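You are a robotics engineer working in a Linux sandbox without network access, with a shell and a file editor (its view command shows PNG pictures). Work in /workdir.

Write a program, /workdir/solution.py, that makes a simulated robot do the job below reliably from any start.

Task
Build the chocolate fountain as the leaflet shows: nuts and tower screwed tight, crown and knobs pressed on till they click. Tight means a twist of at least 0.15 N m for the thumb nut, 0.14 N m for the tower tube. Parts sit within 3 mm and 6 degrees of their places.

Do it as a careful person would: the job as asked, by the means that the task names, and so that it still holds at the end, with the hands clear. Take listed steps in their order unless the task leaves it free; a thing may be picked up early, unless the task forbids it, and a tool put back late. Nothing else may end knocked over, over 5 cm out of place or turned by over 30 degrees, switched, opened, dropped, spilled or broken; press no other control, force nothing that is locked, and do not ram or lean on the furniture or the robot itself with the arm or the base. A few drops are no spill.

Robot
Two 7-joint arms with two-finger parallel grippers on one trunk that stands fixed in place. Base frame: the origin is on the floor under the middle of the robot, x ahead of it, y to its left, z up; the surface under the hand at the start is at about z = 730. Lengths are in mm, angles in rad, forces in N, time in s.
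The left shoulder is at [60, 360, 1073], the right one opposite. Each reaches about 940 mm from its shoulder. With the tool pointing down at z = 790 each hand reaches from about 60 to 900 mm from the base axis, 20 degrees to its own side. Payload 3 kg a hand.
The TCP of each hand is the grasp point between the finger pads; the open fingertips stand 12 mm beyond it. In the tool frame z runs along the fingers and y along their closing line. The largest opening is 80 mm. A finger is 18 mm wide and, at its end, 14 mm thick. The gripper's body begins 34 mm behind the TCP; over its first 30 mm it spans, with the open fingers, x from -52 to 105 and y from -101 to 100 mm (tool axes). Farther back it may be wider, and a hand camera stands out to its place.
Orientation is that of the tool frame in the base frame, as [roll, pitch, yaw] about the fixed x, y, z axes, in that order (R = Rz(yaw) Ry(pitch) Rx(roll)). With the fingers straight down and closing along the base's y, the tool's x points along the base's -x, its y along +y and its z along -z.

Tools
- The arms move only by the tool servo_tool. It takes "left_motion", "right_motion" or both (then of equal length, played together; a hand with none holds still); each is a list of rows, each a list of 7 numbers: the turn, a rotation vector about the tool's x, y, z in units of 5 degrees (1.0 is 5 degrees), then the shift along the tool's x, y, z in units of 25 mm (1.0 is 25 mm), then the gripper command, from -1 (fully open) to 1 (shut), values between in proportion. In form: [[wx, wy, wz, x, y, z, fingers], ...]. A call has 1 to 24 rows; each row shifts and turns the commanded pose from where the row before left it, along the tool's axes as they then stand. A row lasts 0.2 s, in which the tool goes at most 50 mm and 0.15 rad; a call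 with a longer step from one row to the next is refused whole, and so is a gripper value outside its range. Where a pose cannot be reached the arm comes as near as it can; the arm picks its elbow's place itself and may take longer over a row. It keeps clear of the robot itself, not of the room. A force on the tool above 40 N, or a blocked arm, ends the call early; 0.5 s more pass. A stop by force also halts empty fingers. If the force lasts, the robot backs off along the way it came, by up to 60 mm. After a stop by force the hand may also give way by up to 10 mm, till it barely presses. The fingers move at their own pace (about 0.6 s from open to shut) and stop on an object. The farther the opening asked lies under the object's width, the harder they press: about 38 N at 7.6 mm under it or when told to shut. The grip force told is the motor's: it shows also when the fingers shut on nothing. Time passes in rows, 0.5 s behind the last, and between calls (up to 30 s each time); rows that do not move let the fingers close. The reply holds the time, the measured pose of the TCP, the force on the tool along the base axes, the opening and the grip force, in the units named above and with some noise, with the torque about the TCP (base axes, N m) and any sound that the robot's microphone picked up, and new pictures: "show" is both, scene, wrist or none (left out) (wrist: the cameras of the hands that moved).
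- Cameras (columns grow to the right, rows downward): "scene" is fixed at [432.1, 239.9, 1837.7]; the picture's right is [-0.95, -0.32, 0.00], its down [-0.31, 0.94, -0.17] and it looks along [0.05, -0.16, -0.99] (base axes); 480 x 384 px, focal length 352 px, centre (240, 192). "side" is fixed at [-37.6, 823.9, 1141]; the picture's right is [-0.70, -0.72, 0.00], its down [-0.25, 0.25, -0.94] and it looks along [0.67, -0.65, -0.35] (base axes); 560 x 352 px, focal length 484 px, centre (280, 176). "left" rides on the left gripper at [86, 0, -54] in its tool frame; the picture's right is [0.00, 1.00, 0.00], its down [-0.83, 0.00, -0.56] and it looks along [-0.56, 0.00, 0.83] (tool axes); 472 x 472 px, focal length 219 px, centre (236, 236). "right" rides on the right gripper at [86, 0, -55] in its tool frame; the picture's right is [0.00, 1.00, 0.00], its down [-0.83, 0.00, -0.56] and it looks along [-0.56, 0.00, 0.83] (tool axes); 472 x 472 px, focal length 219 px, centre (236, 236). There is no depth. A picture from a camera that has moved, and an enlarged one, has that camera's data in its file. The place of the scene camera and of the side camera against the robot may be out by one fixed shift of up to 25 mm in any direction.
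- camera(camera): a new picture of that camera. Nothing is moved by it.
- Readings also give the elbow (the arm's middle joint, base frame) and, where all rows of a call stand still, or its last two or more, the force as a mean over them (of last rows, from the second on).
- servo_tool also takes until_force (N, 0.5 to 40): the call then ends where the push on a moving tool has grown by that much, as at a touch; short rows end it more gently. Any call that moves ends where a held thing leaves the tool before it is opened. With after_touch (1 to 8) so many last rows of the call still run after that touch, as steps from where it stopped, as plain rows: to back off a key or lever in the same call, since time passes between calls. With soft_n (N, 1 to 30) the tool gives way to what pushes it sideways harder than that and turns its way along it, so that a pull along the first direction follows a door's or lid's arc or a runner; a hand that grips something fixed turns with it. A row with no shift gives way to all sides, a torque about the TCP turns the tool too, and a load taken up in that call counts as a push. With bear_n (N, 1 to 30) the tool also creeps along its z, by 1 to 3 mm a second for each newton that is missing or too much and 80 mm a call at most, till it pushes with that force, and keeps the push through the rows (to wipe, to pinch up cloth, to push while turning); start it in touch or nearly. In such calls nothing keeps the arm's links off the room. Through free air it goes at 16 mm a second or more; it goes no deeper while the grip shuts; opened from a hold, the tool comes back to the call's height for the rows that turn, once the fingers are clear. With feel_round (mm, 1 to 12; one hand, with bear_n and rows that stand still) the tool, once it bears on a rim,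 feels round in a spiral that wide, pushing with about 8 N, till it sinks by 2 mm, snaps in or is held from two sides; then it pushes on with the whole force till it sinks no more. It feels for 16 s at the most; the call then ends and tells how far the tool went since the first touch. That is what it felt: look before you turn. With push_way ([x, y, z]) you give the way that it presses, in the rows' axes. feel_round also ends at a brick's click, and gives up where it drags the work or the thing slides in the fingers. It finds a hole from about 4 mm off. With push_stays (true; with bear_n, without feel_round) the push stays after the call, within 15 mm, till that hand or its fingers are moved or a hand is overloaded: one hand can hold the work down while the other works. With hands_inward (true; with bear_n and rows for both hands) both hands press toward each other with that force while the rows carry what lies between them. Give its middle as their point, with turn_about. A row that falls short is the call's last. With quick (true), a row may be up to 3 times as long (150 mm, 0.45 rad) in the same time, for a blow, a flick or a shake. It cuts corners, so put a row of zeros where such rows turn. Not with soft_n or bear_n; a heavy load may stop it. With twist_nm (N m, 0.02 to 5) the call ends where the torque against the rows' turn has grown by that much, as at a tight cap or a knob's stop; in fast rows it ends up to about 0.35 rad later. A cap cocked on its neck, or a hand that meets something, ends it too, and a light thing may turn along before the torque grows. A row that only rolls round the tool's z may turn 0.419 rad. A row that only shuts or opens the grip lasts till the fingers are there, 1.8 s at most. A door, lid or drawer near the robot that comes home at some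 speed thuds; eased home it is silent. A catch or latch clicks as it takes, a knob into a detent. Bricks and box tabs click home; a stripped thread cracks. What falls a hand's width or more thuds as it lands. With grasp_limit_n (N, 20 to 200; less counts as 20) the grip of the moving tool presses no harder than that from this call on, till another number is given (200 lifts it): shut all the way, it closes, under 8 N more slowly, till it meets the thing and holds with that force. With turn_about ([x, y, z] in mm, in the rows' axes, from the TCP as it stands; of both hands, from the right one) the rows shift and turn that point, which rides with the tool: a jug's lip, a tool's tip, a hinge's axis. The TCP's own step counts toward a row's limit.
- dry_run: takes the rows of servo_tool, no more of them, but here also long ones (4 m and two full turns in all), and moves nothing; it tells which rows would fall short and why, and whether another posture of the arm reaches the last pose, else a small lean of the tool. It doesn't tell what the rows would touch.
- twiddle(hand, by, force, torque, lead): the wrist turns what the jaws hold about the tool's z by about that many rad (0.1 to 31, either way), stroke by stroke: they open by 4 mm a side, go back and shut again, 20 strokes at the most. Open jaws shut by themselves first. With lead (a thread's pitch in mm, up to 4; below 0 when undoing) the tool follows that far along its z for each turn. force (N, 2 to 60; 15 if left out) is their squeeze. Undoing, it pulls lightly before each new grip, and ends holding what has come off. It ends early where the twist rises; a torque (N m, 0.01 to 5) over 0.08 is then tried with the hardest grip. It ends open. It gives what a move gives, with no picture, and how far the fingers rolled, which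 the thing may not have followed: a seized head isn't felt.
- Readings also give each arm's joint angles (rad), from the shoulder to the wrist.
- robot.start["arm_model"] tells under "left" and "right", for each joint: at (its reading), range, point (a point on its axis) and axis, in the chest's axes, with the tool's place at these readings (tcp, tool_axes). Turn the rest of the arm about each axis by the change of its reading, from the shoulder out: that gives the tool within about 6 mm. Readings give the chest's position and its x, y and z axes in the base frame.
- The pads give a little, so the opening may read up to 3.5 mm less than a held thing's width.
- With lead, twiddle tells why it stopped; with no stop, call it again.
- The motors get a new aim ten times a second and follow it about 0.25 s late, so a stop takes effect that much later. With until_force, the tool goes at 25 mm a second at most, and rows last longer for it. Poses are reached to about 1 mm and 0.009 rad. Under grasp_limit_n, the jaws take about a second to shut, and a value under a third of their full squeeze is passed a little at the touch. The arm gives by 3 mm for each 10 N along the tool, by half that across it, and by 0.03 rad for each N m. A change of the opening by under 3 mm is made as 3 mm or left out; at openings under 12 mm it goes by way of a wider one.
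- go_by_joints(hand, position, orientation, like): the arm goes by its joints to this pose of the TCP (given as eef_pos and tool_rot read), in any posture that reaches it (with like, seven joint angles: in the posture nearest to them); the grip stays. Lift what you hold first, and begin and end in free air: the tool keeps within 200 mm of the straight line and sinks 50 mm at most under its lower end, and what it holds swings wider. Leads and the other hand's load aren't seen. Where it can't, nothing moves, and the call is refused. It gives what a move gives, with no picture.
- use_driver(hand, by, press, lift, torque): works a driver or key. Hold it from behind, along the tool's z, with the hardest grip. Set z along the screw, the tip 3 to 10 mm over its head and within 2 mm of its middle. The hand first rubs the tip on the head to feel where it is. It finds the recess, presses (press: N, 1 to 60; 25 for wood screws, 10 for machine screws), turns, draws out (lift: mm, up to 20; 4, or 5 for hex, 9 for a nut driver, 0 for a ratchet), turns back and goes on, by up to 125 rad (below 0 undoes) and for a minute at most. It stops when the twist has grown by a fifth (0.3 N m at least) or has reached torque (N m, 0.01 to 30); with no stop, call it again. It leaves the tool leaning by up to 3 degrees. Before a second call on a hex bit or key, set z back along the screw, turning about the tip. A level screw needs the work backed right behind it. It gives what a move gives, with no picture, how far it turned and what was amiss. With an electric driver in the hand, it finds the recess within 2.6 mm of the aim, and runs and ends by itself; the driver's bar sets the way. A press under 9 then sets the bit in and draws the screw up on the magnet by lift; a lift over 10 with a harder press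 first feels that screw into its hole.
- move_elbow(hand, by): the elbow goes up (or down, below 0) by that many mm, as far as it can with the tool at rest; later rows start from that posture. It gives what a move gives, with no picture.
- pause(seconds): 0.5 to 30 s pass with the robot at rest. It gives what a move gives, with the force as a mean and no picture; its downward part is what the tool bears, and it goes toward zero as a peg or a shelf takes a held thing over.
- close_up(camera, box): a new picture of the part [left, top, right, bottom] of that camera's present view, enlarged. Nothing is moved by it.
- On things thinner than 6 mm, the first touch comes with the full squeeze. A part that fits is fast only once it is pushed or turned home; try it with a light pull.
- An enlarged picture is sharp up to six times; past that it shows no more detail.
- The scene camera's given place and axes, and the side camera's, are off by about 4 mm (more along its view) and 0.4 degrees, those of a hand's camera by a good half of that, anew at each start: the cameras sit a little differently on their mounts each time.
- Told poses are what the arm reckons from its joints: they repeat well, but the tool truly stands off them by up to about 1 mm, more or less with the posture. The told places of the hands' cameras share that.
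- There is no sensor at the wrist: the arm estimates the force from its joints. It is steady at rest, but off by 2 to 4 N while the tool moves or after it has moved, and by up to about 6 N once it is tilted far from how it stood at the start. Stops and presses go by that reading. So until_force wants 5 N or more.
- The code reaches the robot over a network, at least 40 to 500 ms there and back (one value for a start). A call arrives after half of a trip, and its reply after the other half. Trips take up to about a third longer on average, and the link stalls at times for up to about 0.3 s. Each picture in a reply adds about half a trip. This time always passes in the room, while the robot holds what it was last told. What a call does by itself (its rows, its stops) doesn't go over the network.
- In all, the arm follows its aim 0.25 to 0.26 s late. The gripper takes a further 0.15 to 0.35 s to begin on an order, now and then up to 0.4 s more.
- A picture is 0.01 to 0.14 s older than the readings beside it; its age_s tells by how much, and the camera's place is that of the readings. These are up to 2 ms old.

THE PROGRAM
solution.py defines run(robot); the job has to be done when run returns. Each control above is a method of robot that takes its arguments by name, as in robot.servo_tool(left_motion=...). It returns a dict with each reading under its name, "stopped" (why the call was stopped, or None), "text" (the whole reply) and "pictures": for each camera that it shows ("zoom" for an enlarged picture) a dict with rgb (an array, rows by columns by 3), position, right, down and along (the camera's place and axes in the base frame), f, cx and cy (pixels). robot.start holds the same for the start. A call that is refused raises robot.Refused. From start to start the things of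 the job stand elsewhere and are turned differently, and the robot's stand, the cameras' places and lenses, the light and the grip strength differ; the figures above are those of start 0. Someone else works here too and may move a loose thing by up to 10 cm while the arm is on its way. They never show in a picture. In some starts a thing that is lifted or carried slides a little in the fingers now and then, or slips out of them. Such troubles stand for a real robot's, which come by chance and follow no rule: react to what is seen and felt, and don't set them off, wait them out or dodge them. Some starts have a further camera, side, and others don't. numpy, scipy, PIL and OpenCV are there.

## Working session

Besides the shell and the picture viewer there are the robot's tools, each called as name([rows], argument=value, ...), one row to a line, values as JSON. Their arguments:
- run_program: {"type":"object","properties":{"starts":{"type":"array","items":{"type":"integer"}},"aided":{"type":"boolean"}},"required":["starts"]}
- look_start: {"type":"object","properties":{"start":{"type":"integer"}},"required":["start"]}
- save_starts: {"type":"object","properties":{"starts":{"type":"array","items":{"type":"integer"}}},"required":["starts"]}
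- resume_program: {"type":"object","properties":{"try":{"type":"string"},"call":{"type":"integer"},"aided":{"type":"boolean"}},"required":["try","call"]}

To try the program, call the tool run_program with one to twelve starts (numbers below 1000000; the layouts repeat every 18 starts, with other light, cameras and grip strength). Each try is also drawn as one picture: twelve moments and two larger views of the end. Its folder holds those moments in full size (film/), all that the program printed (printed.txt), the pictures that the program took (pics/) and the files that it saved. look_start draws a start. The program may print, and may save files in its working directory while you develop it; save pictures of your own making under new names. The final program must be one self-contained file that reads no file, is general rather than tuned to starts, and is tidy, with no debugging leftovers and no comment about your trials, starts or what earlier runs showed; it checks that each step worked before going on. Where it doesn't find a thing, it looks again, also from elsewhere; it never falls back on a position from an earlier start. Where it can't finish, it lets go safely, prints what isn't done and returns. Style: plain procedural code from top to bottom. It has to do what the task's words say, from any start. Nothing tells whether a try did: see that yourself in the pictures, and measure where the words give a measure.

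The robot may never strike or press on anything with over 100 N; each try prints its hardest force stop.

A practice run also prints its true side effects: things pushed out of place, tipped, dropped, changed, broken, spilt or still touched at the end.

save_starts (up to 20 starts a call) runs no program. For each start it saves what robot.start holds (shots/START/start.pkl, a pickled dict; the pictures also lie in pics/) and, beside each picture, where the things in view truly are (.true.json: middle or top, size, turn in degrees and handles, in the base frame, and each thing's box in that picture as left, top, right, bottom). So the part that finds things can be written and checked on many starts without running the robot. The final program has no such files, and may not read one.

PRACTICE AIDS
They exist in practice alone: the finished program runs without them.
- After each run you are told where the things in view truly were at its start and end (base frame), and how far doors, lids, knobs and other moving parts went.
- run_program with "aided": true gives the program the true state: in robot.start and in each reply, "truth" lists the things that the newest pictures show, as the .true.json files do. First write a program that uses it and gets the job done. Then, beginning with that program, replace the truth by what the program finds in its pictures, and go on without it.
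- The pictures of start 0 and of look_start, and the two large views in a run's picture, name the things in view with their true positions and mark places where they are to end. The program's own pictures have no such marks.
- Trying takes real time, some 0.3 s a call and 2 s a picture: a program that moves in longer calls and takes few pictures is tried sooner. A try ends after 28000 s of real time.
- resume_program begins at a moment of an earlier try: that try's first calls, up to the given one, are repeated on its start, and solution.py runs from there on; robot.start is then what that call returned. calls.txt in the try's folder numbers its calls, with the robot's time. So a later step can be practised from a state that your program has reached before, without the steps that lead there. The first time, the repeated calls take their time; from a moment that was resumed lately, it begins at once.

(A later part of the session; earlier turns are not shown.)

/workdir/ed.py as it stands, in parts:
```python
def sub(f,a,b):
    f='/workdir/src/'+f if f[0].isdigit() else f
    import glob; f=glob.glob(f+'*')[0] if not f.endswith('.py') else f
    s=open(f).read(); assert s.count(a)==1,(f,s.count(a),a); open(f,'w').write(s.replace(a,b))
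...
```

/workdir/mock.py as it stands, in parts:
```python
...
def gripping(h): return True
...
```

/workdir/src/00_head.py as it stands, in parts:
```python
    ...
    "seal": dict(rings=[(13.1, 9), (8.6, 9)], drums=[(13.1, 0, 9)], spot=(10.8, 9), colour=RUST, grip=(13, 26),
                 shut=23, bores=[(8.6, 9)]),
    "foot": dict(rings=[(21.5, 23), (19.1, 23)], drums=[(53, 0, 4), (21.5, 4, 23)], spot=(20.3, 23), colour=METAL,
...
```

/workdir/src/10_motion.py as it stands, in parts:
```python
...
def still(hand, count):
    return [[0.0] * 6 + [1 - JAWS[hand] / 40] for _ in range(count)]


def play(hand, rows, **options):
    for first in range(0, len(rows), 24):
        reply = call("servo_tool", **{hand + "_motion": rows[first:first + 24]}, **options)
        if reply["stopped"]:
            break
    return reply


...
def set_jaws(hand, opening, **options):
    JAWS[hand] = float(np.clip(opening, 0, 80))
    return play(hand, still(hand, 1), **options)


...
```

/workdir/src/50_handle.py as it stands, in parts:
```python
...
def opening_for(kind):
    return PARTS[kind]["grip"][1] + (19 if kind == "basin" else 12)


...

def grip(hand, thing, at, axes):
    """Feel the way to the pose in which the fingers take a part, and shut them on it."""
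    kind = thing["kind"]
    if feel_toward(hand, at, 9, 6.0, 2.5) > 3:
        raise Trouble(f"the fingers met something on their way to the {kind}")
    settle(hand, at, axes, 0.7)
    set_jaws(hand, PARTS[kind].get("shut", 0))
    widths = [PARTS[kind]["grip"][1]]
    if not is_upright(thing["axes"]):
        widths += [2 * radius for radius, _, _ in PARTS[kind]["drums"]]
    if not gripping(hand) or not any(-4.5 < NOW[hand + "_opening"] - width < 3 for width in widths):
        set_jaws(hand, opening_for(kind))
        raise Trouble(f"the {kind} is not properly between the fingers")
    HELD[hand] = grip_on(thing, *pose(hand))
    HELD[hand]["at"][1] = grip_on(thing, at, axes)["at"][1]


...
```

```bash
cd /workdir; cat src/60_build*
```

```text
# ---------------------------------------------------------------- fitting parts to the fountain

def marks_for(kind, place):
    """What to aim by when fitting a part: an outline in the base's frame."""
    fitted = dict(FOUNTAIN["on"])
    if kind.endswith("knob"):
        printed_ring = placed(outline([(16.4, 24), (14.25, 24)]), 0, np.diag([1, 1.11, 1]))
        return placed(joined(printed_ring, outline([(2, 35)])), place * (1, 1, 0), np.eye(3))
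    if "tube" in fitted:
        return outline([(radius, z + fitted["tube"][2]) for radius, z in PARTS["tube"]["rings"]])
    if kind == "tube":
        return outline([(radius, z + fitted["foot"][2]) for radius, z in PARTS["foot"]["rings"]])
    free = [stud for stud in STUDS if all(apart(stud, there) > 5 for _, there in FOUNTAIN["on"])]
    return outline([(6, 62), (1.5, 75)] + [(1.7, 69.5, x, y) for x, y, _ in free], 0.6)


def onto_studs(camera, at, axes):
    """The base's axes, turned till its studs fall on what is grey on its red top."""
    shafts = np.array([stud + z * UP for stud in STUDS for z in (53, 57, 61)])
    yaws = np.arange(-0.9, 0.9, 0.01)
    reds = np.array([tints_at(camera, shafts @ (axes @ spin(yaw)).T + at)[:, 0].mean() for yaw in yaws])
    return axes @ spin(yaws[np.argmax(np.convolve(reds, [1] * 9 + [-2] * 9 + [1] * 9, "valid")) + 13])


def take_aim(hand, kind, place, axes):
    """Look at the fountain from above the place, with the tool turned so, and note where exactly it stands.

    Tells if it was seen."""
    marks = marks_for(kind, place)
    swivel = (0.06 if kind == "basin" else 0.025) * (np.ptp(marks[0][:, :2], axis=0).max() > 45)
    for up, yaw in ((45, 0), (80, 0.5), (60, -0.6)):
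        go_to_see(hand, on_base(marks[0]), spin(yaw) @ axes, up)
        camera = look(hand, on_base(marks[0]), 14)
        fits = [locate(camera, marks, FOUNTAIN["at"], FOUNTAIN["axes"], (3 * k, 3 * k, 0.3, 0, 0, swivel * k))
                for k in (1, 4)]
        at, base_axes, share = fits[fits[1][2] > fits[0][2] + 0.1]
        if kind == "basin":
            at, base_axes, share = locate(camera, marks, at, onto_studs(camera, at, base_axes), (2, 2, 0.3, 0, 0, 0.07))
        if share > 0.35:
            FOUNTAIN.update(at=np.append(at[:2], TABLE), axes=base_axes)
            return True
    return False


def seatings(hand, held, place, mouth, margin):
    """Ways to bring a held part to its place: their merit, its turn on the base, and the height to let it go at."""
    kind, posts = held["kind"], all_posts(hollow=np.hypot(*place[:2]) < 80)
    for yaw in np.radians(np.arange(0, 360, 120 if "holes" in PARTS[kind] else 15)):
        at, axes = tool_for(held, on_base(place), FOUNTAIN["axes"] @ spin(yaw))
        if not in_reach(hand, at + UP * (mouth + 12 - place[2]), axes, 0.1 * margin):
            continue
        for rise in np.arange(0, mouth - place[2] - 12, 3.0) if kind.endswith(("tier", "sleeve")) else [0.0]:
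            room = clearance(hand, at + UP * rise, axes, opening_for(kind), posts)
            if room > (2.5 if rise else margin) and in_reach(hand, at + UP * rise, axes, 0.1 * margin):
                yield min(room, 12) * (rise == 0) - rise / 3 - strain(hand, at, axes), spin(yaw), place[2] + rise
                break


def bring(hand, kind, place, mouth):
    """Carry the held part to just above where it first meets the fountain. Returns the height to lower it to."""
    ways = list(seatings(hand, HELD[hand], place, mouth, 0.5))
    if not ways:
        raise Trouble(f"the {kind} cannot be brought to its place")
    _, turned, lowest = max(ways, key=lambda way: way[0])
    if not take_aim(hand, kind, place, tool_for(HELD[hand], on_base(place), FOUNTAIN["axes"] @ turned)[1]):
        raise Trouble(f"the place for the {kind} was not seen")
    check_hold(hand)
    above = on_base(np.append(place[:2], mouth + 5)), FOUNTAIN["axes"] @ turned
    travel(hand, *tool_for(HELD[hand], *above))
    check_hold(hand)
    settle(hand, *tool_for(HELD[hand], *above))
    return TABLE + lowest


def feel_round(hand):
    play(hand, still(hand, 3), bear_n=8, feel_round=3, push_way=[float(each) for each in -UP @ pose(hand)[1]])


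def insert(hand, height):
    """Lower the held part into its place, feeling round for the way in if it stands on a rim."""
    kind = HELD[hand]["kind"]
    if lower(hand, height - (0 if kind.endswith(("tier", "sleeve", "seal")) else 3)) > 6:
        feel_round(hand)
    check_grip(hand)
    if held_pose(hand)[0][2] > height + 4:
        raise Trouble(f"the {kind} does not go into its place")


def screw_home(hand, kind, place, height):
    """Turn a part that stands so high over its place to the end of its thread, and once more after it feels tight.

    If the base slides on the table meanwhile, the hand goes with it."""
    (pitch, length), (level, width), tight = THREADS[kind], PARTS[kind]["grip"], False
    for _ in range(int(length / pitch) + 5):
        settle(hand, on_base(place) + UP * (height + level + 2), plumb(hand))
        angle = 3.0 + float(height) / pitch * 2 * np.pi if tight else 8.0
        reply = call("twiddle", hand=hand, by=angle, force=30, torque=TIGHT, lead=pitch)
        JAWS[hand] = NOW[hand + "_opening"]
        if JAWS[hand] < width - 5:
            break
        FOUNTAIN["at"] = FOUNTAIN["at"] + (pose(hand)[0] - on_base(place)) * (1, 1, 0)
        if tight:
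            break
        height = max(height - pitch * reply.get("fingers rolled", 0.0) / (2 * np.pi), 0.0)
        tight = "twist" in (reply["stopped"] or "") and height < 1.2
    at, axes = pose(hand)
    back = spin(np.clip(wrist_roll(hand), -2, 2) - wrist_roll(hand))
    play(hand, rows_through(hand, [(at + 35 * UP, axes), (at + 35 * UP, back @ axes)], 20.0) + still(hand, 2))
    if not tight:
        raise Trouble(f"the {kind} did not get tight")


def clicked():
    return "snap" in NOW["sounds"] or "click" in NOW["sounds"]


def press_on(hand, height):
    """Push the held part onto its seat, as hard as the grip bears."""
    NOW["sounds"] = ""
    if lower(hand, height - 6, 7, 1.5, 13) > 14:
        feel_round(hand)
    if HELD[hand]["kind"] == "crown" and not clicked():
        lower(hand, height - 6, 15, 1.5, 13)


def press_home(hand, kind, place):
    """Press on a part's top with the fingertips till it clicks."""
    top = on_base(place) + UP * (height_of(kind) + 12)
    set_jaws(hand, 35 * (kind == "crown"))
    settle(hand, top + 14 * UP, plumb(hand))
    for force in (30, 30, 36):
        if not clicked():
            glide(hand, top - 14 * UP, step=1.5, until_force=force)
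    glide(hand, top + 20 * UP)
    set_jaws(hand, opening_for(kind))
    if not clicked():
        raise Trouble(f"the {kind} did not click")


def seat_errors(hand, kind, place, near):
    """Look at a part on the fountain, from up to three poses. Yields how far from its place it is seen."""
    column = [(radius, low + there[2] - place[2], high + there[2] - place[2])
              for name, there in FOUNTAIN["on"] if name in LONG for radius, low, high in PARTS[name]["drums"]]
    slack = 2 if kind == "auger" else 1
    for up, yaw in ((0, 0), (50, 0.7), (70, -1.2))[not near:]:
        if up:
            JAWS[hand] = 80.0
            top = outline(PARTS[kind]["rings"][:1])[0] + place
            go_to_see(hand, on_base(top), spin(yaw) @ plumb(hand), up)
        eye, shape = (eye_of(hand) - on_base(place)) @ FOUNTAIN["axes"], outline(PARTS[kind]["rings"])
        if kind == "auger":
            shape = turned_outline(eye, [(6.6, 100, 141.5)])
            shape = tuple(array[shape[0][:, 2] > 122] for array in shape)
        elif column and not place[:2].any():
            shape = unhidden(shape, eye, column)
        camera = look(hand, on_base(shape[0] + place), 14)
        at, _, share = locate(camera, shape, on_base(place), FOUNTAIN["axes"], (slack, slack, 10, 0, 0, 0))
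        if share > (0.3 if near else 0.45):
            yield at - on_base(place)


def finish(hand, kind, place, height):
    """Screw or press home a part that stands so high over its place, and see that it sits there."""
    if kind in THREADS:
        screw_home(hand, kind, place, height)
    elif kind in CLICKING and not clicked():
        press_home(hand, kind, place)
    if kind not in THREADS and not any(np.linalg.norm(error) < 3 for error in seat_errors(hand, kind, place, True)):
        raise Trouble(f"the {kind} does not sit at its place")
    FOUNTAIN["on"].append((kind, place))
    FOUNTAIN.pop("left at", None)
    NOW["sounds"] = ""


def fit(kind, place, mouth):
    """Do one step of the leaflet."""
    hand = fetch(kind, lambda hand, held: held["axes"][2, 2] > -0.5 or any(seatings(hand, held, place, mouth, 2.5)))
    if HELD[hand]["axes"][2, 2] > -0.5:
        hand = pass_over(hand)
    thread = THREADS[kind][1] if kind in THREADS else 0
    height = bring(hand, kind, place, mouth) + thread
    (press_on if kind in CLICKING else insert)(hand, height)
    let_go(hand, 0 if thread else 35)
    FOUNTAIN["left at"] = on_base(place)
    finish(hand, kind, place, thread)


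def colour_share(camera, points, kind, floor):
    """The share of these points that have the part's colour, judged against that of the basin's floor."""
    table = np.median(tints_at(camera, floor), axis=0) - np.mean(METAL, axis=0)
    return PARTS[kind]["colour"] == METAL or (off_colour(tints_at(camera, points) - table, kind) < 0.1).mean()


def is_mounted(thing):
    """Whether this is a part that has been fitted, or a nut that sits on a stud."""
    kind, middle = thing["kind"], middle_of(thing)
    on_stud = kind in THREADS and is_upright(thing["axes"]) and any(apart(stud, middle) < 8 for stud in on_base(STUDS))
    return on_stud or any(name == kind and apart(on_base(place), middle) < 15 for name, place in FOUNTAIN["on"])


def search_basin(hand, kind):
    """Look for a part that has fallen into the basin, or onto the base. Adds it to THINGS and tells if it was found."""
    spots = itertools.product(range(-66, 67, 3), repeat=2)
    floor = on_base([(x, y, BASIN_FLOOR + 8) for x, y in spots if np.hypot(x, y) < 68])
    for yaw in (0.0, 1.2):
        go_to_see(hand, floor, facing(bearing(FOUNTAIN["at"] - SHOULDER[hand]) + WRIST_MIDDLE[hand] + yaw), 100)
        camera, sightings = look(hand, floor, 25 + radius_of(kind)), []
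        for x, y in itertools.product(range(-60, 61, 20), repeat=2):
            spot = on_base((x, y, BASIN_FLOOR + 8))
            around = floor[np.linalg.norm(floor - spot, axis=1) < 15]
            if np.hypot(x, y) < 75 and colour_share(camera, around, kind, floor) > 0.2:
                at, axes, share = find_fallen(camera, kind, spot, 12.0, 10.0)
                thing = {"kind": kind, "at": at, "axes": axes, "score": share}
                body = 0.8 * rims_at(thing) + 0.2 * middle_of(thing)
                credible = mistakes_about(thing) < 2 and colour_share(camera, body, kind, floor) > 0.6
                if credible and not is_mounted(thing):
                    sightings.append(thing)
        best = max(sightings, key=lambda thing: thing["score"], default=None)
        if best and best["score"] > 0.5 and in_basin(best):
            THINGS[:] = [thing for thing in THINGS if thing["kind"] != kind or not in_basin(thing)] + [best]
            return True
    return False


def take_up_again(kind, place):
    """Go on with a step whose part was let go or lost over the fountain. Tells if the part was found there."""
    hand = min(HANDS, key=lambda hand: apart(on_base(place), SHOULDER[hand]))
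    make_way_for(hand)
    JAWS[hand] = 80.0
    if apart(FOUNTAIN["left at"], on_base(place)) < 25 and "holes" not in PARTS[kind]:
        if kind == "thumb nut":
            take_aim(hand, kind, place, plumb(hand))
        for error in seat_errors(hand, kind, place, False):
            if np.linalg.norm(error) < 3 or np.hypot(*error[:2]) < 3 and kind in (*THREADS, *CLICKING):
                JAWS[hand] = opening_for(kind)
                above = on_base(place) + UP * (PARTS[kind]["grip"][0] + 40)
                travel(hand, above, plumb(hand))
                finish(hand, kind, place, max(error[2], 0))
                return True
    low = kind in ("basin", "seal", "foot", "thumb nut")
    return low and apart(FOUNTAIN["left at"], FOUNTAIN["at"]) < 130 and search_basin(hand, kind)


# ---------------------------------------------------------------- the job

def begin(robot):
    NOW.update(robot.start, robot=robot, sounds="")
    for hand in HANDS:
        picture, (at, axes) = robot.start["pictures"][hand], pose(hand)
        LENS[hand] = {"at": (np.array(picture["position"]) - at) @ axes, "f": picture["f"],
                      "axes": axes.T @ np.column_stack([picture["right"], picture["down"], picture["along"]]),
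                      "centre": np.array([picture["cx"], picture["cy"]], float),
                      "size": np.array(picture["rgb"].shape[1::-1], float)}
        MOUNT[hand], JAWS[hand] = np.zeros(6), 80.0


def clear_hands():
    """Put down what the hands hold, and take them away from the table."""
    for hand in sorted(HANDS, key=lambda hand: hand in HELD):
        for _ in range(3):
            try:
                at, axes = pose(hand)
                if hand in HELD and gripping(hand):
                    glide(hand, *drawn_in(hand, np.append(at[:2], max(at[2] + 20, TABLE + 260)), axes), step=15.0)
                    check_hold(hand)
                    set_down(hand)
                elif hand in HELD:
                    FOUNTAIN["left at"] = held_pose(hand)[0]
                    FALLEN.add(HELD.pop(hand)["kind"])
                park(hand)
                break
            except (Trouble, NOW["robot"].Refused) as trouble:
                print(trouble)
        if hand in HELD:
            lower(hand, TABLE - 3, step=5.0)
            let_go(hand, 100.0)


def run(robot):
    begin(robot)
    for shift in 3 * [(0, 0, 0), (60, 50, 0), (-30, -60, -30), (90, -20, -40)]:
        try:
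            if not ("left at" in FOUNTAIN and take_up_again(*steps_left()[0][:2])):
                survey([kind for kind, _, _ in steps_left()], np.array(shift, float))
            for hand in HANDS:
                if not MOUNT[hand].any():
                    calibrate(hand)
            for step in steps_left():
                if step[0] in ("basin", "thumb nut", "tube", "large tier"):
                    move_cornered_parts()
                fit(*step)
        except (Trouble, robot.Refused) as trouble:
            print(trouble)
        clear_hands()
        if not steps_left():
            print("The fountain is built.")
            return
    print("Not fitted:", ", ".join(kind for kind, _, _ in steps_left()))
```

```bash
cd /workdir; ls runs | tail -5; cat solution.py | tail -60; cat runs/*041*/*/printed.txt 2>/dev/null | head -80 || true; ls runs/*041*
```

```text
040_start208
040_start209
040_start210
040_start211
041_start204
def run(robot):
    def j(w,n=1):
        r=robot.servo_tool(left_motion=[[0]*6+[1-w/40]]*n)
        print(f"{w}x{n}->{r['left_opening']}:{r['left_grip_force']}{'!' if r['stopped'] else ''}",end='  ')
        return r['left_opening']
    for rep in range(6):
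        j(38); o=j(23); j(23,3)
        if o<21: j(23.5); j(23.5,3); j(22.5,3)
        print()
    for rep in range(5):
        j(29); o=j(23); j(23,3); print()
    for rep in range(5):
        j(38); o=j(23,6); j(23,3); print()
    for rep in range(3):
        j(38); j(0); j(23); j(23,3); print()
calls.txt
film
film.png
printed.txt
solution.py
```

```bash
cd /workdir; cat build.py ed.py lg.sh fn.sh; cat e11.py; cat dev_tail.py
```

```text
"""build.py [exp.py|-|final] [run_dir checkpoint]"""
import sys,glob,pickle
src=''.join(open(f).read() for f in sorted(glob.glob('/workdir/src/*.py')))
if sys.argv[1]!='final':
    ck=None
    if len(sys.argv)>2:
        ck=open(f'/workdir/runs/{sys.argv[2]}/ck_{sys.argv[3]}.pkl','rb').read()
        if len(sys.argv)>4: ck=pickle.dumps((int(sys.argv[4]),*pickle.loads(ck)[1:]))
        print('resume try',sys.argv[2],'call',pickle.loads(ck)[0])
    src+=f'\n_RESUME={ck!r}\n'+open('/workdir/dev_tail.py').read()+open(sys.argv[1]).read()
open('/workdir/solution.py','w').write(src)
compile(src,'s','exec')
def sub(f,a,b):
    f='/workdir/src/'+f if f[0].isdigit() else f
    import glob; f=glob.glob(f+'*')[0] if not f.endswith('.py') else f
    s=open(f).read(); assert s.count(a)==1,(f,s.count(a),a); open(f,'w').write(s.replace(a,b))
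def func(f,name,new):
    import glob,re; f=glob.glob('/workdir/src/'+f+'*')[0]; s=open(f).read()
    m=re.search(r'^def '+name+r'\(.*?(?=\n\n\n|\n*\Z)',s,re.S|re.M); assert m,name
    open(f,'w').write(s[:m.start()]+new.strip('\n')+s[m.end():])
#!/bin/bash
# brief log: only the unusual
for r in "$@"; do echo "== $r"
grep -E '^(!!|\?\?|SURVEY|END|Traceback|-- \()|stopped|REFUSED|fall short|out of reach|bear_n|go_by' runs/$r/log.txt | grep -vE 'loose\)|until_force=(7|7.0|15|30) .*the force on the tool changed|stopped: the twist|MISSING \[\]' | sed -E 's/ M\[[^]]*\]//; s/the force on the tool changed by as much as was asked.*/force/; s/SURVEY.*MISSING/SURVEY MISSING/; s/twidd.* t[0-9]+ \[[^]]*\] F.*rolled/twiddle/; s/ +/ /g; s/out of reach, approached as far as the arm can//' | cut -c1-200 ; done
f () { awk -v a="$2" -v b="$3" '/^#[0-9]+ /{n=substr($1,2)+0; if(n>b) exit; if(n>=a) p=1} p{print}' runs/$1/log.txt | sed -E 's/ M\[[^]]*\]//; s/the force on the tool changed by as much as was asked.*/force/; s/ +/ /g; s/push_way=\[[^]]*\]//; s/ j\[[^]]*\]//; s/by=12.0 force=30 //' | cut -c1-${4:-190}; }
import traceback
QUICK=False
_fit=fit
def note(e):
    log('!! TROUBLE',e); X['n']=X.get('n',0)+1
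    if X['n']>=7: raise RuntimeError('dev stop')
def fit(kind,place,mouth):
    log('--',kind,'t',NOW['t'])
    try: _fit(kind,place,mouth)
    except Trouble as e: note(e); raise
    checkpoint(f'{len(FOUNTAIN["on"]):02d}')
_tu=take_up_again
def take_up_again(kind,place):
    log('-- (again',kind,FOUNTAIN['left at'],')')
    try: r=_tu(kind,place)
    except Trouble as e: note(e); raise
    log('-- (again found',r,[(t['kind'],t['at'],t['axes'][:,2],t['score']) for t in THINGS if in_basin(t)],')'); return r
_survey=survey
def survey(w,s):
    _survey(w,s); log('SURVEY',[(t['kind'],t['at'][:2].round().tolist(),round(float(t['score']),2)) for t in THINGS],'MISSING',[k for k in set(w) if w.count(k)>sum(t['kind']==k for t in THINGS)])
_cal=calibrate
def calibrate(h):
    try: _cal(h)
    except Trouble as e: note(e); raise
_finish=finish
def finish(hand,kind,place,height):
    if QUICK and kind=='thumb nut' and len(FOUNTAIN['on'])!=3+int(LENS['left']['f'])%3:
        at, axes = pose(hand); excess = wrist_roll(hand) - np.clip(wrist_roll(hand), -2, 2)
        play(hand, rows_through(hand, [(at + 35 * UP, axes), (at + 35 * UP, spin(-excess) @ axes)], 20.0) + still(hand, 2))
        FOUNTAIN['on'].append((kind,place)); FOUNTAIN.pop('left at',0); return
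    _finish(hand,kind,place,height)
_se=seat_errors
def seat_errors(hand,kind,place,near):
    n=NOW['robot'].n
    for e in _se(hand,kind,place,near):
        if np.linalg.norm(e)>2.2 or NOW['robot'].n>n+1: log('?? SEAT',kind,e,'calls',NOW['robot'].n-n)
        yield e
_run=run
_begin=begin
def begin(robot):
    if not _RESUME: _begin(robot)
def run(robot):
    dev_begin(robot); NOW['sounds']=''
    try: _run(NOW['robot'])
    except Exception: log(traceback.format_exc()[-900:]); print('EXC',traceback.format_exc()[-200:])
    log('END',len(FOUNTAIN['on']),NOW['t'])
_sd=set_down
def set_down(hand):
    log('-- (set down',HELD[hand]['kind'],')'); r=_sd(hand); log('   put at',r['at']); return r
_mc=move_cornered_parts
def move_cornered_parts():
    try: _mc()
    except Trouble as e: note(f'early {e}'); raise
_pu=pick_up
def pick_up(h,thing,at,axes):
    log('   pick',thing['kind'],h,at,'lean',round(np.linalg.norm(lean_of(-axes[:,2])),2),'room',round(clearance(h,at,axes,opening_for(thing['kind']),all_posts(thing)),1)); return _pu(h,thing,at,axes)
_ch=check_hold
def check_hold(h):
    a=HELD[h]; _ch(h); b=HELD[h]; d=np.linalg.norm(a['at']-b['at']); t=np.degrees(np.linalg.norm(np.cross(a['axes'][:,2],b['axes'][:,2])))
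    if a is b: log('?? HOLD not seen',a['kind'])
    elif d>2 or t>3: log('?? HOLD moved',a['kind'],b['at']-a['at'],round(t,1))

# ================= DEV =================
import pickle as _pk, time as _time, re as _re
np.set_printoptions(precision=2,suppress=True,linewidth=170)
_LOG=open('log.txt','w')
def log(*a):
    print(*a,file=_LOG,flush=True)
class _Dev:
    def __init__(s,r,n): s.r=r; s.n=n; s.h='left'; s.start=r.start; s.Refused=r.Refused
    def __getattr__(s,name):
        f=getattr(s.r,name)
        def g(**k):
            s.n+=1
            try: rep=f(**k)
            except s.r.Refused as e:
                log(f'#{s.n} {name} REFUSED {e}'); raise
            h=k.get('hand') or ('left' if 'left_motion' in k else 'right' if 'right_motion' in k else getattr(s,'h','left')); s.h=h
            o={a:(len(b) if a.endswith('_motion') else b) for a,b in k.items() if a not in('hand','box')}
            if h+'_eef_pos' in rep:
                t=rep['text']
                extra=[l for l in t.split('\n') if l.strip() and not _re.match(r'(t:|left_|right_|chest|truth|left joints|right joints)',l)]
                log(f"#{s.n} {name[:5]} {' '.join(f'{a}={b}' for a,b in o.items()).replace('_motion','')} t{rep['t']:.0f} {np.array(rep[h+'_eef_pos'])} F{np.array(rep[h+'_ft_force'])} M{np.array(rep[h+'_moment'])} o{rep[h+'_opening']} g{rep[h+'_grip_force']} j{np.array(rep[h+'_joint angles'][:3]).round(1)}",' | '.join(extra)[:400])
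            elif name=='dry_run': log(f'#{s.n} dry',rep['text'][:200])
            return rep
        return g
_N=[0]
def overlay(c,P,name,col=(0,255,0)):
    im=np.ascontiguousarray(c['rgb'][...,::-1].astype(np.uint8))
    for q in project(c,P)-0.5:
        if abs(q).max()<3000: cv2.circle(im,(int(q[0]*8),int(q[1]*8)),8,col,-1,cv2.LINE_AA,3)
    _N[0]+=1
    cv2.imwrite(f'o{NOW["robot"].n:03d}_{_N[0]:03d}_{name}.jpg',im,[1,88])
_locate=locate
def locate(camera,shape,near,axes,*a,**k):
    r=_locate(camera,shape,near,axes,*a,**k)
    if camera['rgb'].shape[0]>600 or _Q[0]: return r
    log('    loc',r[0],'moved',r[0]-near,'tilt',np.degrees(lean_of(r[1][:,2])[:2]),'dyaw',round(np.degrees(turn_of(r[1]@axes.T)[2]),1),'share',round(r[2],2))
    overlay(camera,placed(shape,r[0],r[1])[0],'loc')
    return r
_Q=[0]
_find_part=find_part
def find_part(camera,kind,at,axes,*a):
    _Q[0]=1; r=_find_part(camera,kind,at,axes,*a); _Q[0]=0
    if camera['rgb'].shape[0]<=600:
        log('    find',kind,r[0],'moved',r[0]-at,'share',round(r[2],2))
        overlay(camera,placed(shape_of(kind,camera['at'],r[0],r[1]),r[0],r[1])[0],'find')
    return r
_camera_from=camera_from
def camera_from(picture,hand):
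    c=_camera_from(picture,hand)
    _pk.dump(dict(c,rgb=cv2.imencode('.png',picture['rgb'])[1]),open(f'c{NOW["robot"].n:03d}.pkl','wb'))
    return c
_solve_mount=solve_mount
def solve_mount(hand,*a):
    r=_solve_mount(hand,*a); log('    mount',hand,MOUNT[hand][:3],np.degrees(MOUNT[hand][3:]),'misfit',round(r,2)); return r
_STATE=('JAWS','LENS','MOUNT','HELD','THINGS','FOUNTAIN','CLUTTER','MISTAKEN','FAILED','FALLEN')
X={}
def checkpoint(name):
    n=NOW['robot'].n
    _pk.dump((n,{k:globals()[k] for k in _STATE+('X',)},{k:v for k,v in NOW.items() if k not in('robot','pictures','truth','text')}),open(f'ck_{name}.pkl','wb'))
    log(f'=== checkpoint {name} call {n}')
def dev_begin(robot):
    if _RESUME:
        n,st,now=_pk.loads(_RESUME)
        for k,v in st.items():
            g=globals()[k]
            g.extend(v) if isinstance(g,list) else g.update(v)
        NOW.update(now); NOW.update(robot.start); NOW['robot']=_Dev(robot,n)
        return True
    NOW.update(robot.start); NOW['robot']=_Dev(robot,0)
    return False
```

```bash
cd /workdir; cat runs/041_start204/printed.txt | cut -c1-250; for r in runs/039* runs/040*; do echo $r; awk '/pick seal/{p=1;n=0} p{print; n++} n>9{p=0}' $r/log.txt | grep -E 'pick seal|left=1 t|right=1 t' | sed -E 's/ M\[[^]]*\]//; s/ j\[[^]]*\]//; s/ +/ /g' | cut -c1-170; done
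```

```text
38x1->37.8:0.1  23x1->18.9:13.5!  23x3->22.9:0.2  23.5x1->23.9:3.0  23.5x3->23.9:2.9  22.5x3->18.9:14.5!  
38x1->37.8:0.2  23x1->18.9:13.7!  23x3->23.6:3.1  23.5x1->23.6:2.0  23.5x3->23.6:2.8  22.5x3->22.0:0.1!  
38x1->37.8:0.0  23x1->23.2:3.9  23x3->23.2:3.8  
38x1->38.1:0.1  23x1->23.2:3.3  23x3->23.2:3.1  
38x1->38.4:0.1  23x1->18.9:13.8!  23x3->19.5:14.0  23.5x1->23.9:3.0  23.5x3->23.9:2.8  22.5x3->18.9:14.0!  
38x1->38.1:0.1  23x1->18.9:14.5!  23x3->23.2:0.2  23.5x1->24.2:2.3  23.5x3->24.2:2.4  22.5x3->18.9:14.2!  
29x1->28.8:0.0  23x1->22.9:4.0!  23x3->22.9:4.8  
29x1->28.8:0.2  23x1->19.8:15.2!  23x3->23.6:3.6  
29x1->28.8:0.1  23x1->23.9:3.1  23x3->23.9:3.4  
29x1->28.8:0.0  23x1->18.9:13.3!  23x3->23.2:0.0  
29x1->29.4:0.1  23x1->18.9:13.5!  23x3->23.6:2.8  
38x1->37.8:0.0  23x6->23.9:2.8  23x3->23.9:2.1  
38x1->37.8:0.2  23x6->23.2:3.7!  23x3->23.2:3.7  
38x1->38.1:0.0  23x6->23.2:3.7  23x3->23.2:3.1  
38x1->38.4:0.1  23x6->18.9:14.1!  23x3->23.6:3.4  
38x1->37.8:0.0  23x6->23.9:3.1  23x3->23.9:3.1  
38x1->37.8:0.1  0x1->17.4:23.6  23x1->19.2:14.2  23x3->21.4:2.4  
38x1->38.1:0.1  0x1->17.4:24.2  23x1->22.9:0.0  23x3->22.6:0.0  
38x1->37.8:0.1  0x1->16.7:24.2  23x1->23.6:1.9  23x3->23.6:2.5  
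runs/039_start120
 pick seal left [672.31 127.22 742.96] lean 0.0 room 19.2
#63 servo left=1 t120 [672.4 127.1 743.3] F[ 2.6 -0.1 0. ] o23.6 g2.1 
runs/039_start121
 pick seal left [728.36 362.43 742.97] lean 0.0 room 22.8
#78 servo left=1 t173 [728.8 362.3 743.5] F[-0.3 0.1 -1.4] o23.3 g3.1 
runs/039_start122
 pick seal right [814.3 -18.56 745.1 ] lean 0.3 room 16.8
#59 servo right=1 t113 [813.6 -18.2 745.5] F[0.5 0.1 2.6] o22.9 g4.1 stopped in row 1 (right hand): the held thing left the tool; the commanded pose is now the measured o
runs/039_start123
 pick seal left [378.11 215.36 742.98] lean 0.0 room 40.0
#85 servo left=1 t185 [378. 215.3 742.5] F[0.6 0.4 1.2] o23.6 g2.7 
runs/039_start125
 pick seal right [525.53 129.76 742.96] lean 0.0 room 15.5
#77 servo right=1 t188 [525.7 130.5 743.2] F[ 1.7 -0.1 0.1] o24.0 g2.5 
runs/039_start129
 pick seal left [697.19 18.85 742.97] lean 0.0 room 10.9
#40 servo left=1 t101 [696.5 19.1 742.4] F[-0.9 1.5 0.9] o23.4 g2.1 
#45 servo left=1 t110 [ 419.7 -139.9 743.3] F[-0.1 0.5 0.5] o34.6 g0.1 
 pick seal right [ 419.63 -140.5 742.95] lean 0.0 room 20.4
#77 servo right=1 t160 [ 419.3 -140.6 743.3] F[ 0.8 -0.4 0.8] o23.4 g3.4 
runs/039_start130
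 pick seal right [454.84 17.95 742.98] lean 0.0 room 12.1
#60 servo right=1 t115 [454.8 17.4 743.5] F[ 0.1 -0.3 1.6] o23.0 g3.5 stopped in row 1 (right hand): the held thing left the tool; the commanded pose is now the measured 
runs/039_start136
 pick seal right [ 669.75 -111.5 742.96] lean 0.0 room 6.8
#39 servo right=1 t86 [ 670.2 -111.2 743.1] F[-0.2 0.5 0.8] o23.2 g2.1 
#44 servo right=1 t94 [ 480.3 -159.7 743. ] F[0.3 1.4 0.2] o34.4 g0.2 
 pick seal right [ 479.98 -160.5 742.96] lean 0.0 room 7.6
#87 servo right=1 t158 [ 480.4 -160.5 743.6] F[-0.7 0.5 0.4] o23.2 g3.1 
runs/040_start200
 pick seal right [439.58 -63.99 742.98] lean 0.0 room 31.9
#61 servo right=1 t124 [439.3 -63.9 743. ] F[2.6 0.3 2.5] o23.5 g2.6 
runs/040_start201
 pick seal left [698.26 19.83 742.96] lean 0.0 room 11.0
#40 servo left=1 t98 [698.3 20.2 742.5] F[ 1.7 -0.2 0.9] o23.1 g3.5 
#45 servo left=1 t106 [ 420. -139.7 744.5] F[ 0.6 -0.6 -0.1] o34.2 g0.1 
 pick seal right [ 419.51 -139.47 742.96] lean 0.0 room 21.0
#74 servo right=1 t151 [ 419.8 -139.3 742.8] F[-3.1 -0.8 -0.5] o22.8 g4.6 stopped in row 1 (right hand): the held thing left the tool; the commanded pose is now the measu
runs/040_start202
 pick seal right [455.72 18.14 742.96] lean 0.0 room 11.9
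#78 servo right=1 t167 [455.8 18.1 742.8] F[ 0.9 -0.1 1. ] o18.5 g14.3 stopped in row 1 (right hand): the held thing left the tool; the commanded pose is now the measured
#79 servo right=1 t168 [455.8 18.1 742.8] F[ 0.9 -0.1 1.1] o37.8 g0.1 
 pick seal left [456.81 17.78 745.09] lean 0.3 room 11.6
#102 servo left=1 t227 [456.7 18.3 745.5] F[-0.6 -2.2 1.9] o23.4 g1.8 
 pick seal left [420.52 277.09 742.95] lean 0.0 room 17.8
#141 servo left=1 t306 [420.8 276.5 742.2] F[-0.6 -1.4 1.6] o23.4 g2.3 
runs/040_start203
 pick seal right [435.63 22.23 742.96] lean 0.0 room 16.4
#73 servo right=1 t138 [435.3 21.8 742.6] F[ 2. -0.4 0.3] o23.2 g2.6 
runs/040_start204
 pick seal left [441.35 29.74 742.97] lean 0.0 room 21.0
#59 servo left=1 t120 [440.9 29.6 742.9] F[-1.6 1.6 3.1] o18.9 g13.5 stopped in row 1 (left hand): the held thing left the tool; the commanded pose is now the measured on
#60 servo left=1 t121 [440.9 29.8 742.5] F[-1.4 1.3 0.1] o38.1 g0.0 
 pick seal left [441.31 30.14 742.96] lean 0.0 room 21.0
#83 servo left=1 t185 [441.8 30.4 742.6] F[-2.5 -1.4 -0.2] o18.9 g14.1 stopped in row 1 (left hand): the held thing left the tool; the commanded pose is now the measured 
#84 servo left=1 t186 [441.8 30.4 742.6] F[-2.5 -1.3 0. ] o38.1 g0.0 
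 pick seal left [441.15 30.73 742.97] lean 0.0 room 14.8
#107 servo left=1 t247 [441.4 30.3 743.3] F[-0.7 1.3 0.7] o21.7 g2.9 stopped in row 1 (left hand): the held thing left the tool; the commanded pose is now the measured on
 pick seal right [440.82 30.25 742.95] lean 0.0 room 14.6
#131 servo right=1 t312 [441. 30.1 742.6] F[ 0.7 0.1 -0.3] o18.9 g13.5 stopped in row 1 (right hand): the held thing left the tool; the commanded pose is now the measured
#132 servo right=1 t313 [441. 30.1 742.6] F[ 0.6 0.2 -0.5] o38.1 g0.1 
 pick seal left [440.86 31.1 742.96] lean 0.0 room 17.1
#155 servo left=1 t378 [440.4 31.4 743.2] F[-2.1 -1.5 0. ] o22.9 g3.0 stopped in row 1 (left hand): the held thing left the tool; the commanded pose is now the measured o
runs/040_start205
 pick seal right [328.76 143.49 742.95] lean 0.0 room 21.0
#58 servo right=1 t124 [328.8 143.8 742.9] F[0.8 1.7 1. ] o23.8 g2.5 
runs/040_start206
 pick seal left [636.83 215.89 742.96] lean 0.0 room 15.4
#73 servo left=1 t138 [636.6 215.8 742.3] F[ 2. 0.6 -0.2] o23.2 g2.6 
runs/040_start207
 pick seal left [678.3 261.34 742.95] lean 0.0 room 15.0
#59 servo left=1 t123 [677.9 261.4 742.4] F[-0.7 -1.6 -0.6] o21.8 g6.1 stopped in row 1 (left hand): the held thing left the tool; the commanded pose is now the measured 
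runs/040_start208
 pick seal right [ 669.27 -111.43 742.99] lean 0.0 room 7.7
#77 servo right=1 t176 [ 668.9 -111.5 743.2] F[-1. -0.9 1. ] o23.5 g2.1 
runs/040_start209
 pick seal left [422.39 359.07 742.96] lean 0.0 room 40.0
#74 servo left=1 t142 [422.8 359. 742.9] F[ 0. -1.5 -0.3] o18.1 g16.7 stopped in row 1 (left hand): the held thing left the tool; the commanded pose is now the measured o
#75 servo left=1 t143 [422.8 359. 743. ] F[ 0. -1.5 -0.4] o38.0 g0.0 
 pick seal left [423.4 359.45 742.96] lean 0.0 room 40.0
#99 servo left=1 t203 [423.2 359.6 743. ] F[ 0.6 0.1 -1. ] o23.6 g2.5 
runs/040_start210
 pick seal left [672.18 126.73 742.97] lean 0.0 room 19.3
#79 servo left=1 t203 [672.8 126.5 743. ] F[ 0.1 -2.2 -1.6] o23.0 g2.9 stopped in row 1 (left hand): the held thing left the tool; the commanded pose is now the measured 
runs/040_start211
 pick seal left [727.79 362.42 742.96] lean 0.0 room 17.2
#61 servo left=1 t119 [727.2 362. 743. ] F[ 0.5 -1.6 0.5] o23.8 g2.8 
```

```bash
cd /workdir; cp -r src src_ctx7; cat > p12.py <<'EOF'
from ed import *
sub('00',"shut=23, bores","shut=23.5, bores")
sub('50','''def grip(hand, thing, at, axes):''','''def shut_on(hand, kind):
    """Shut the fingers on a part. A soft one is only dented; if it is squashed or loose, they shut anew."""
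    opening = PARTS[kind].get("shut", 0)
    set_jaws(hand, opening)
    for _ in range(5 if opening else 0):
        play(hand, still(hand, 3))
        if gripping(hand) and NOW[hand + "_opening"] > opening - 1.2:
            break
        set_jaws(hand, opening_for(kind))
        set_jaws(hand, opening)


def grip(hand, thing, at, axes):''')
sub('50','''    set_jaws(hand, PARTS[kind].get("shut", 0))
''','''    shut_on(hand, kind)
''')
EOF
python3 p12.py; python3 build.py e11.py; cat mk.sh; python3 mock.py 0 1 2>&1 | tail -3
```

```text
#!/bin/bash
export OMP_NUM_THREADS=1; cd /workdir
(python3 mock.py $(for i in 0 1 2 3 4 5 6 7 8; do echo $i$1; done) > m1.txt 2>&1 &  python3 mock.py $(for i in 9 10 11 12 13 14 15 16 17; do echo $i$1; done) > m2.txt 2>&1; wait); cat m1.txt m2.txt
0 13s see(tube* +100 0.0) | medium tier:r l0.30 r16 | white knob:l l0.30 r9
1 15s early red knob:r l0.30 r4 | early move red knob | foot:l l0.30 r9 | move foot | see(foot* +140 0.0) | thumb nut:r l0.30 r13 | thumb nut:r l0.00 r5 | tube:r l0.18 r12 | see(tube* +100 0.0) | see(large tier* +0 0.9) | red knob:l l0.30 r20
```

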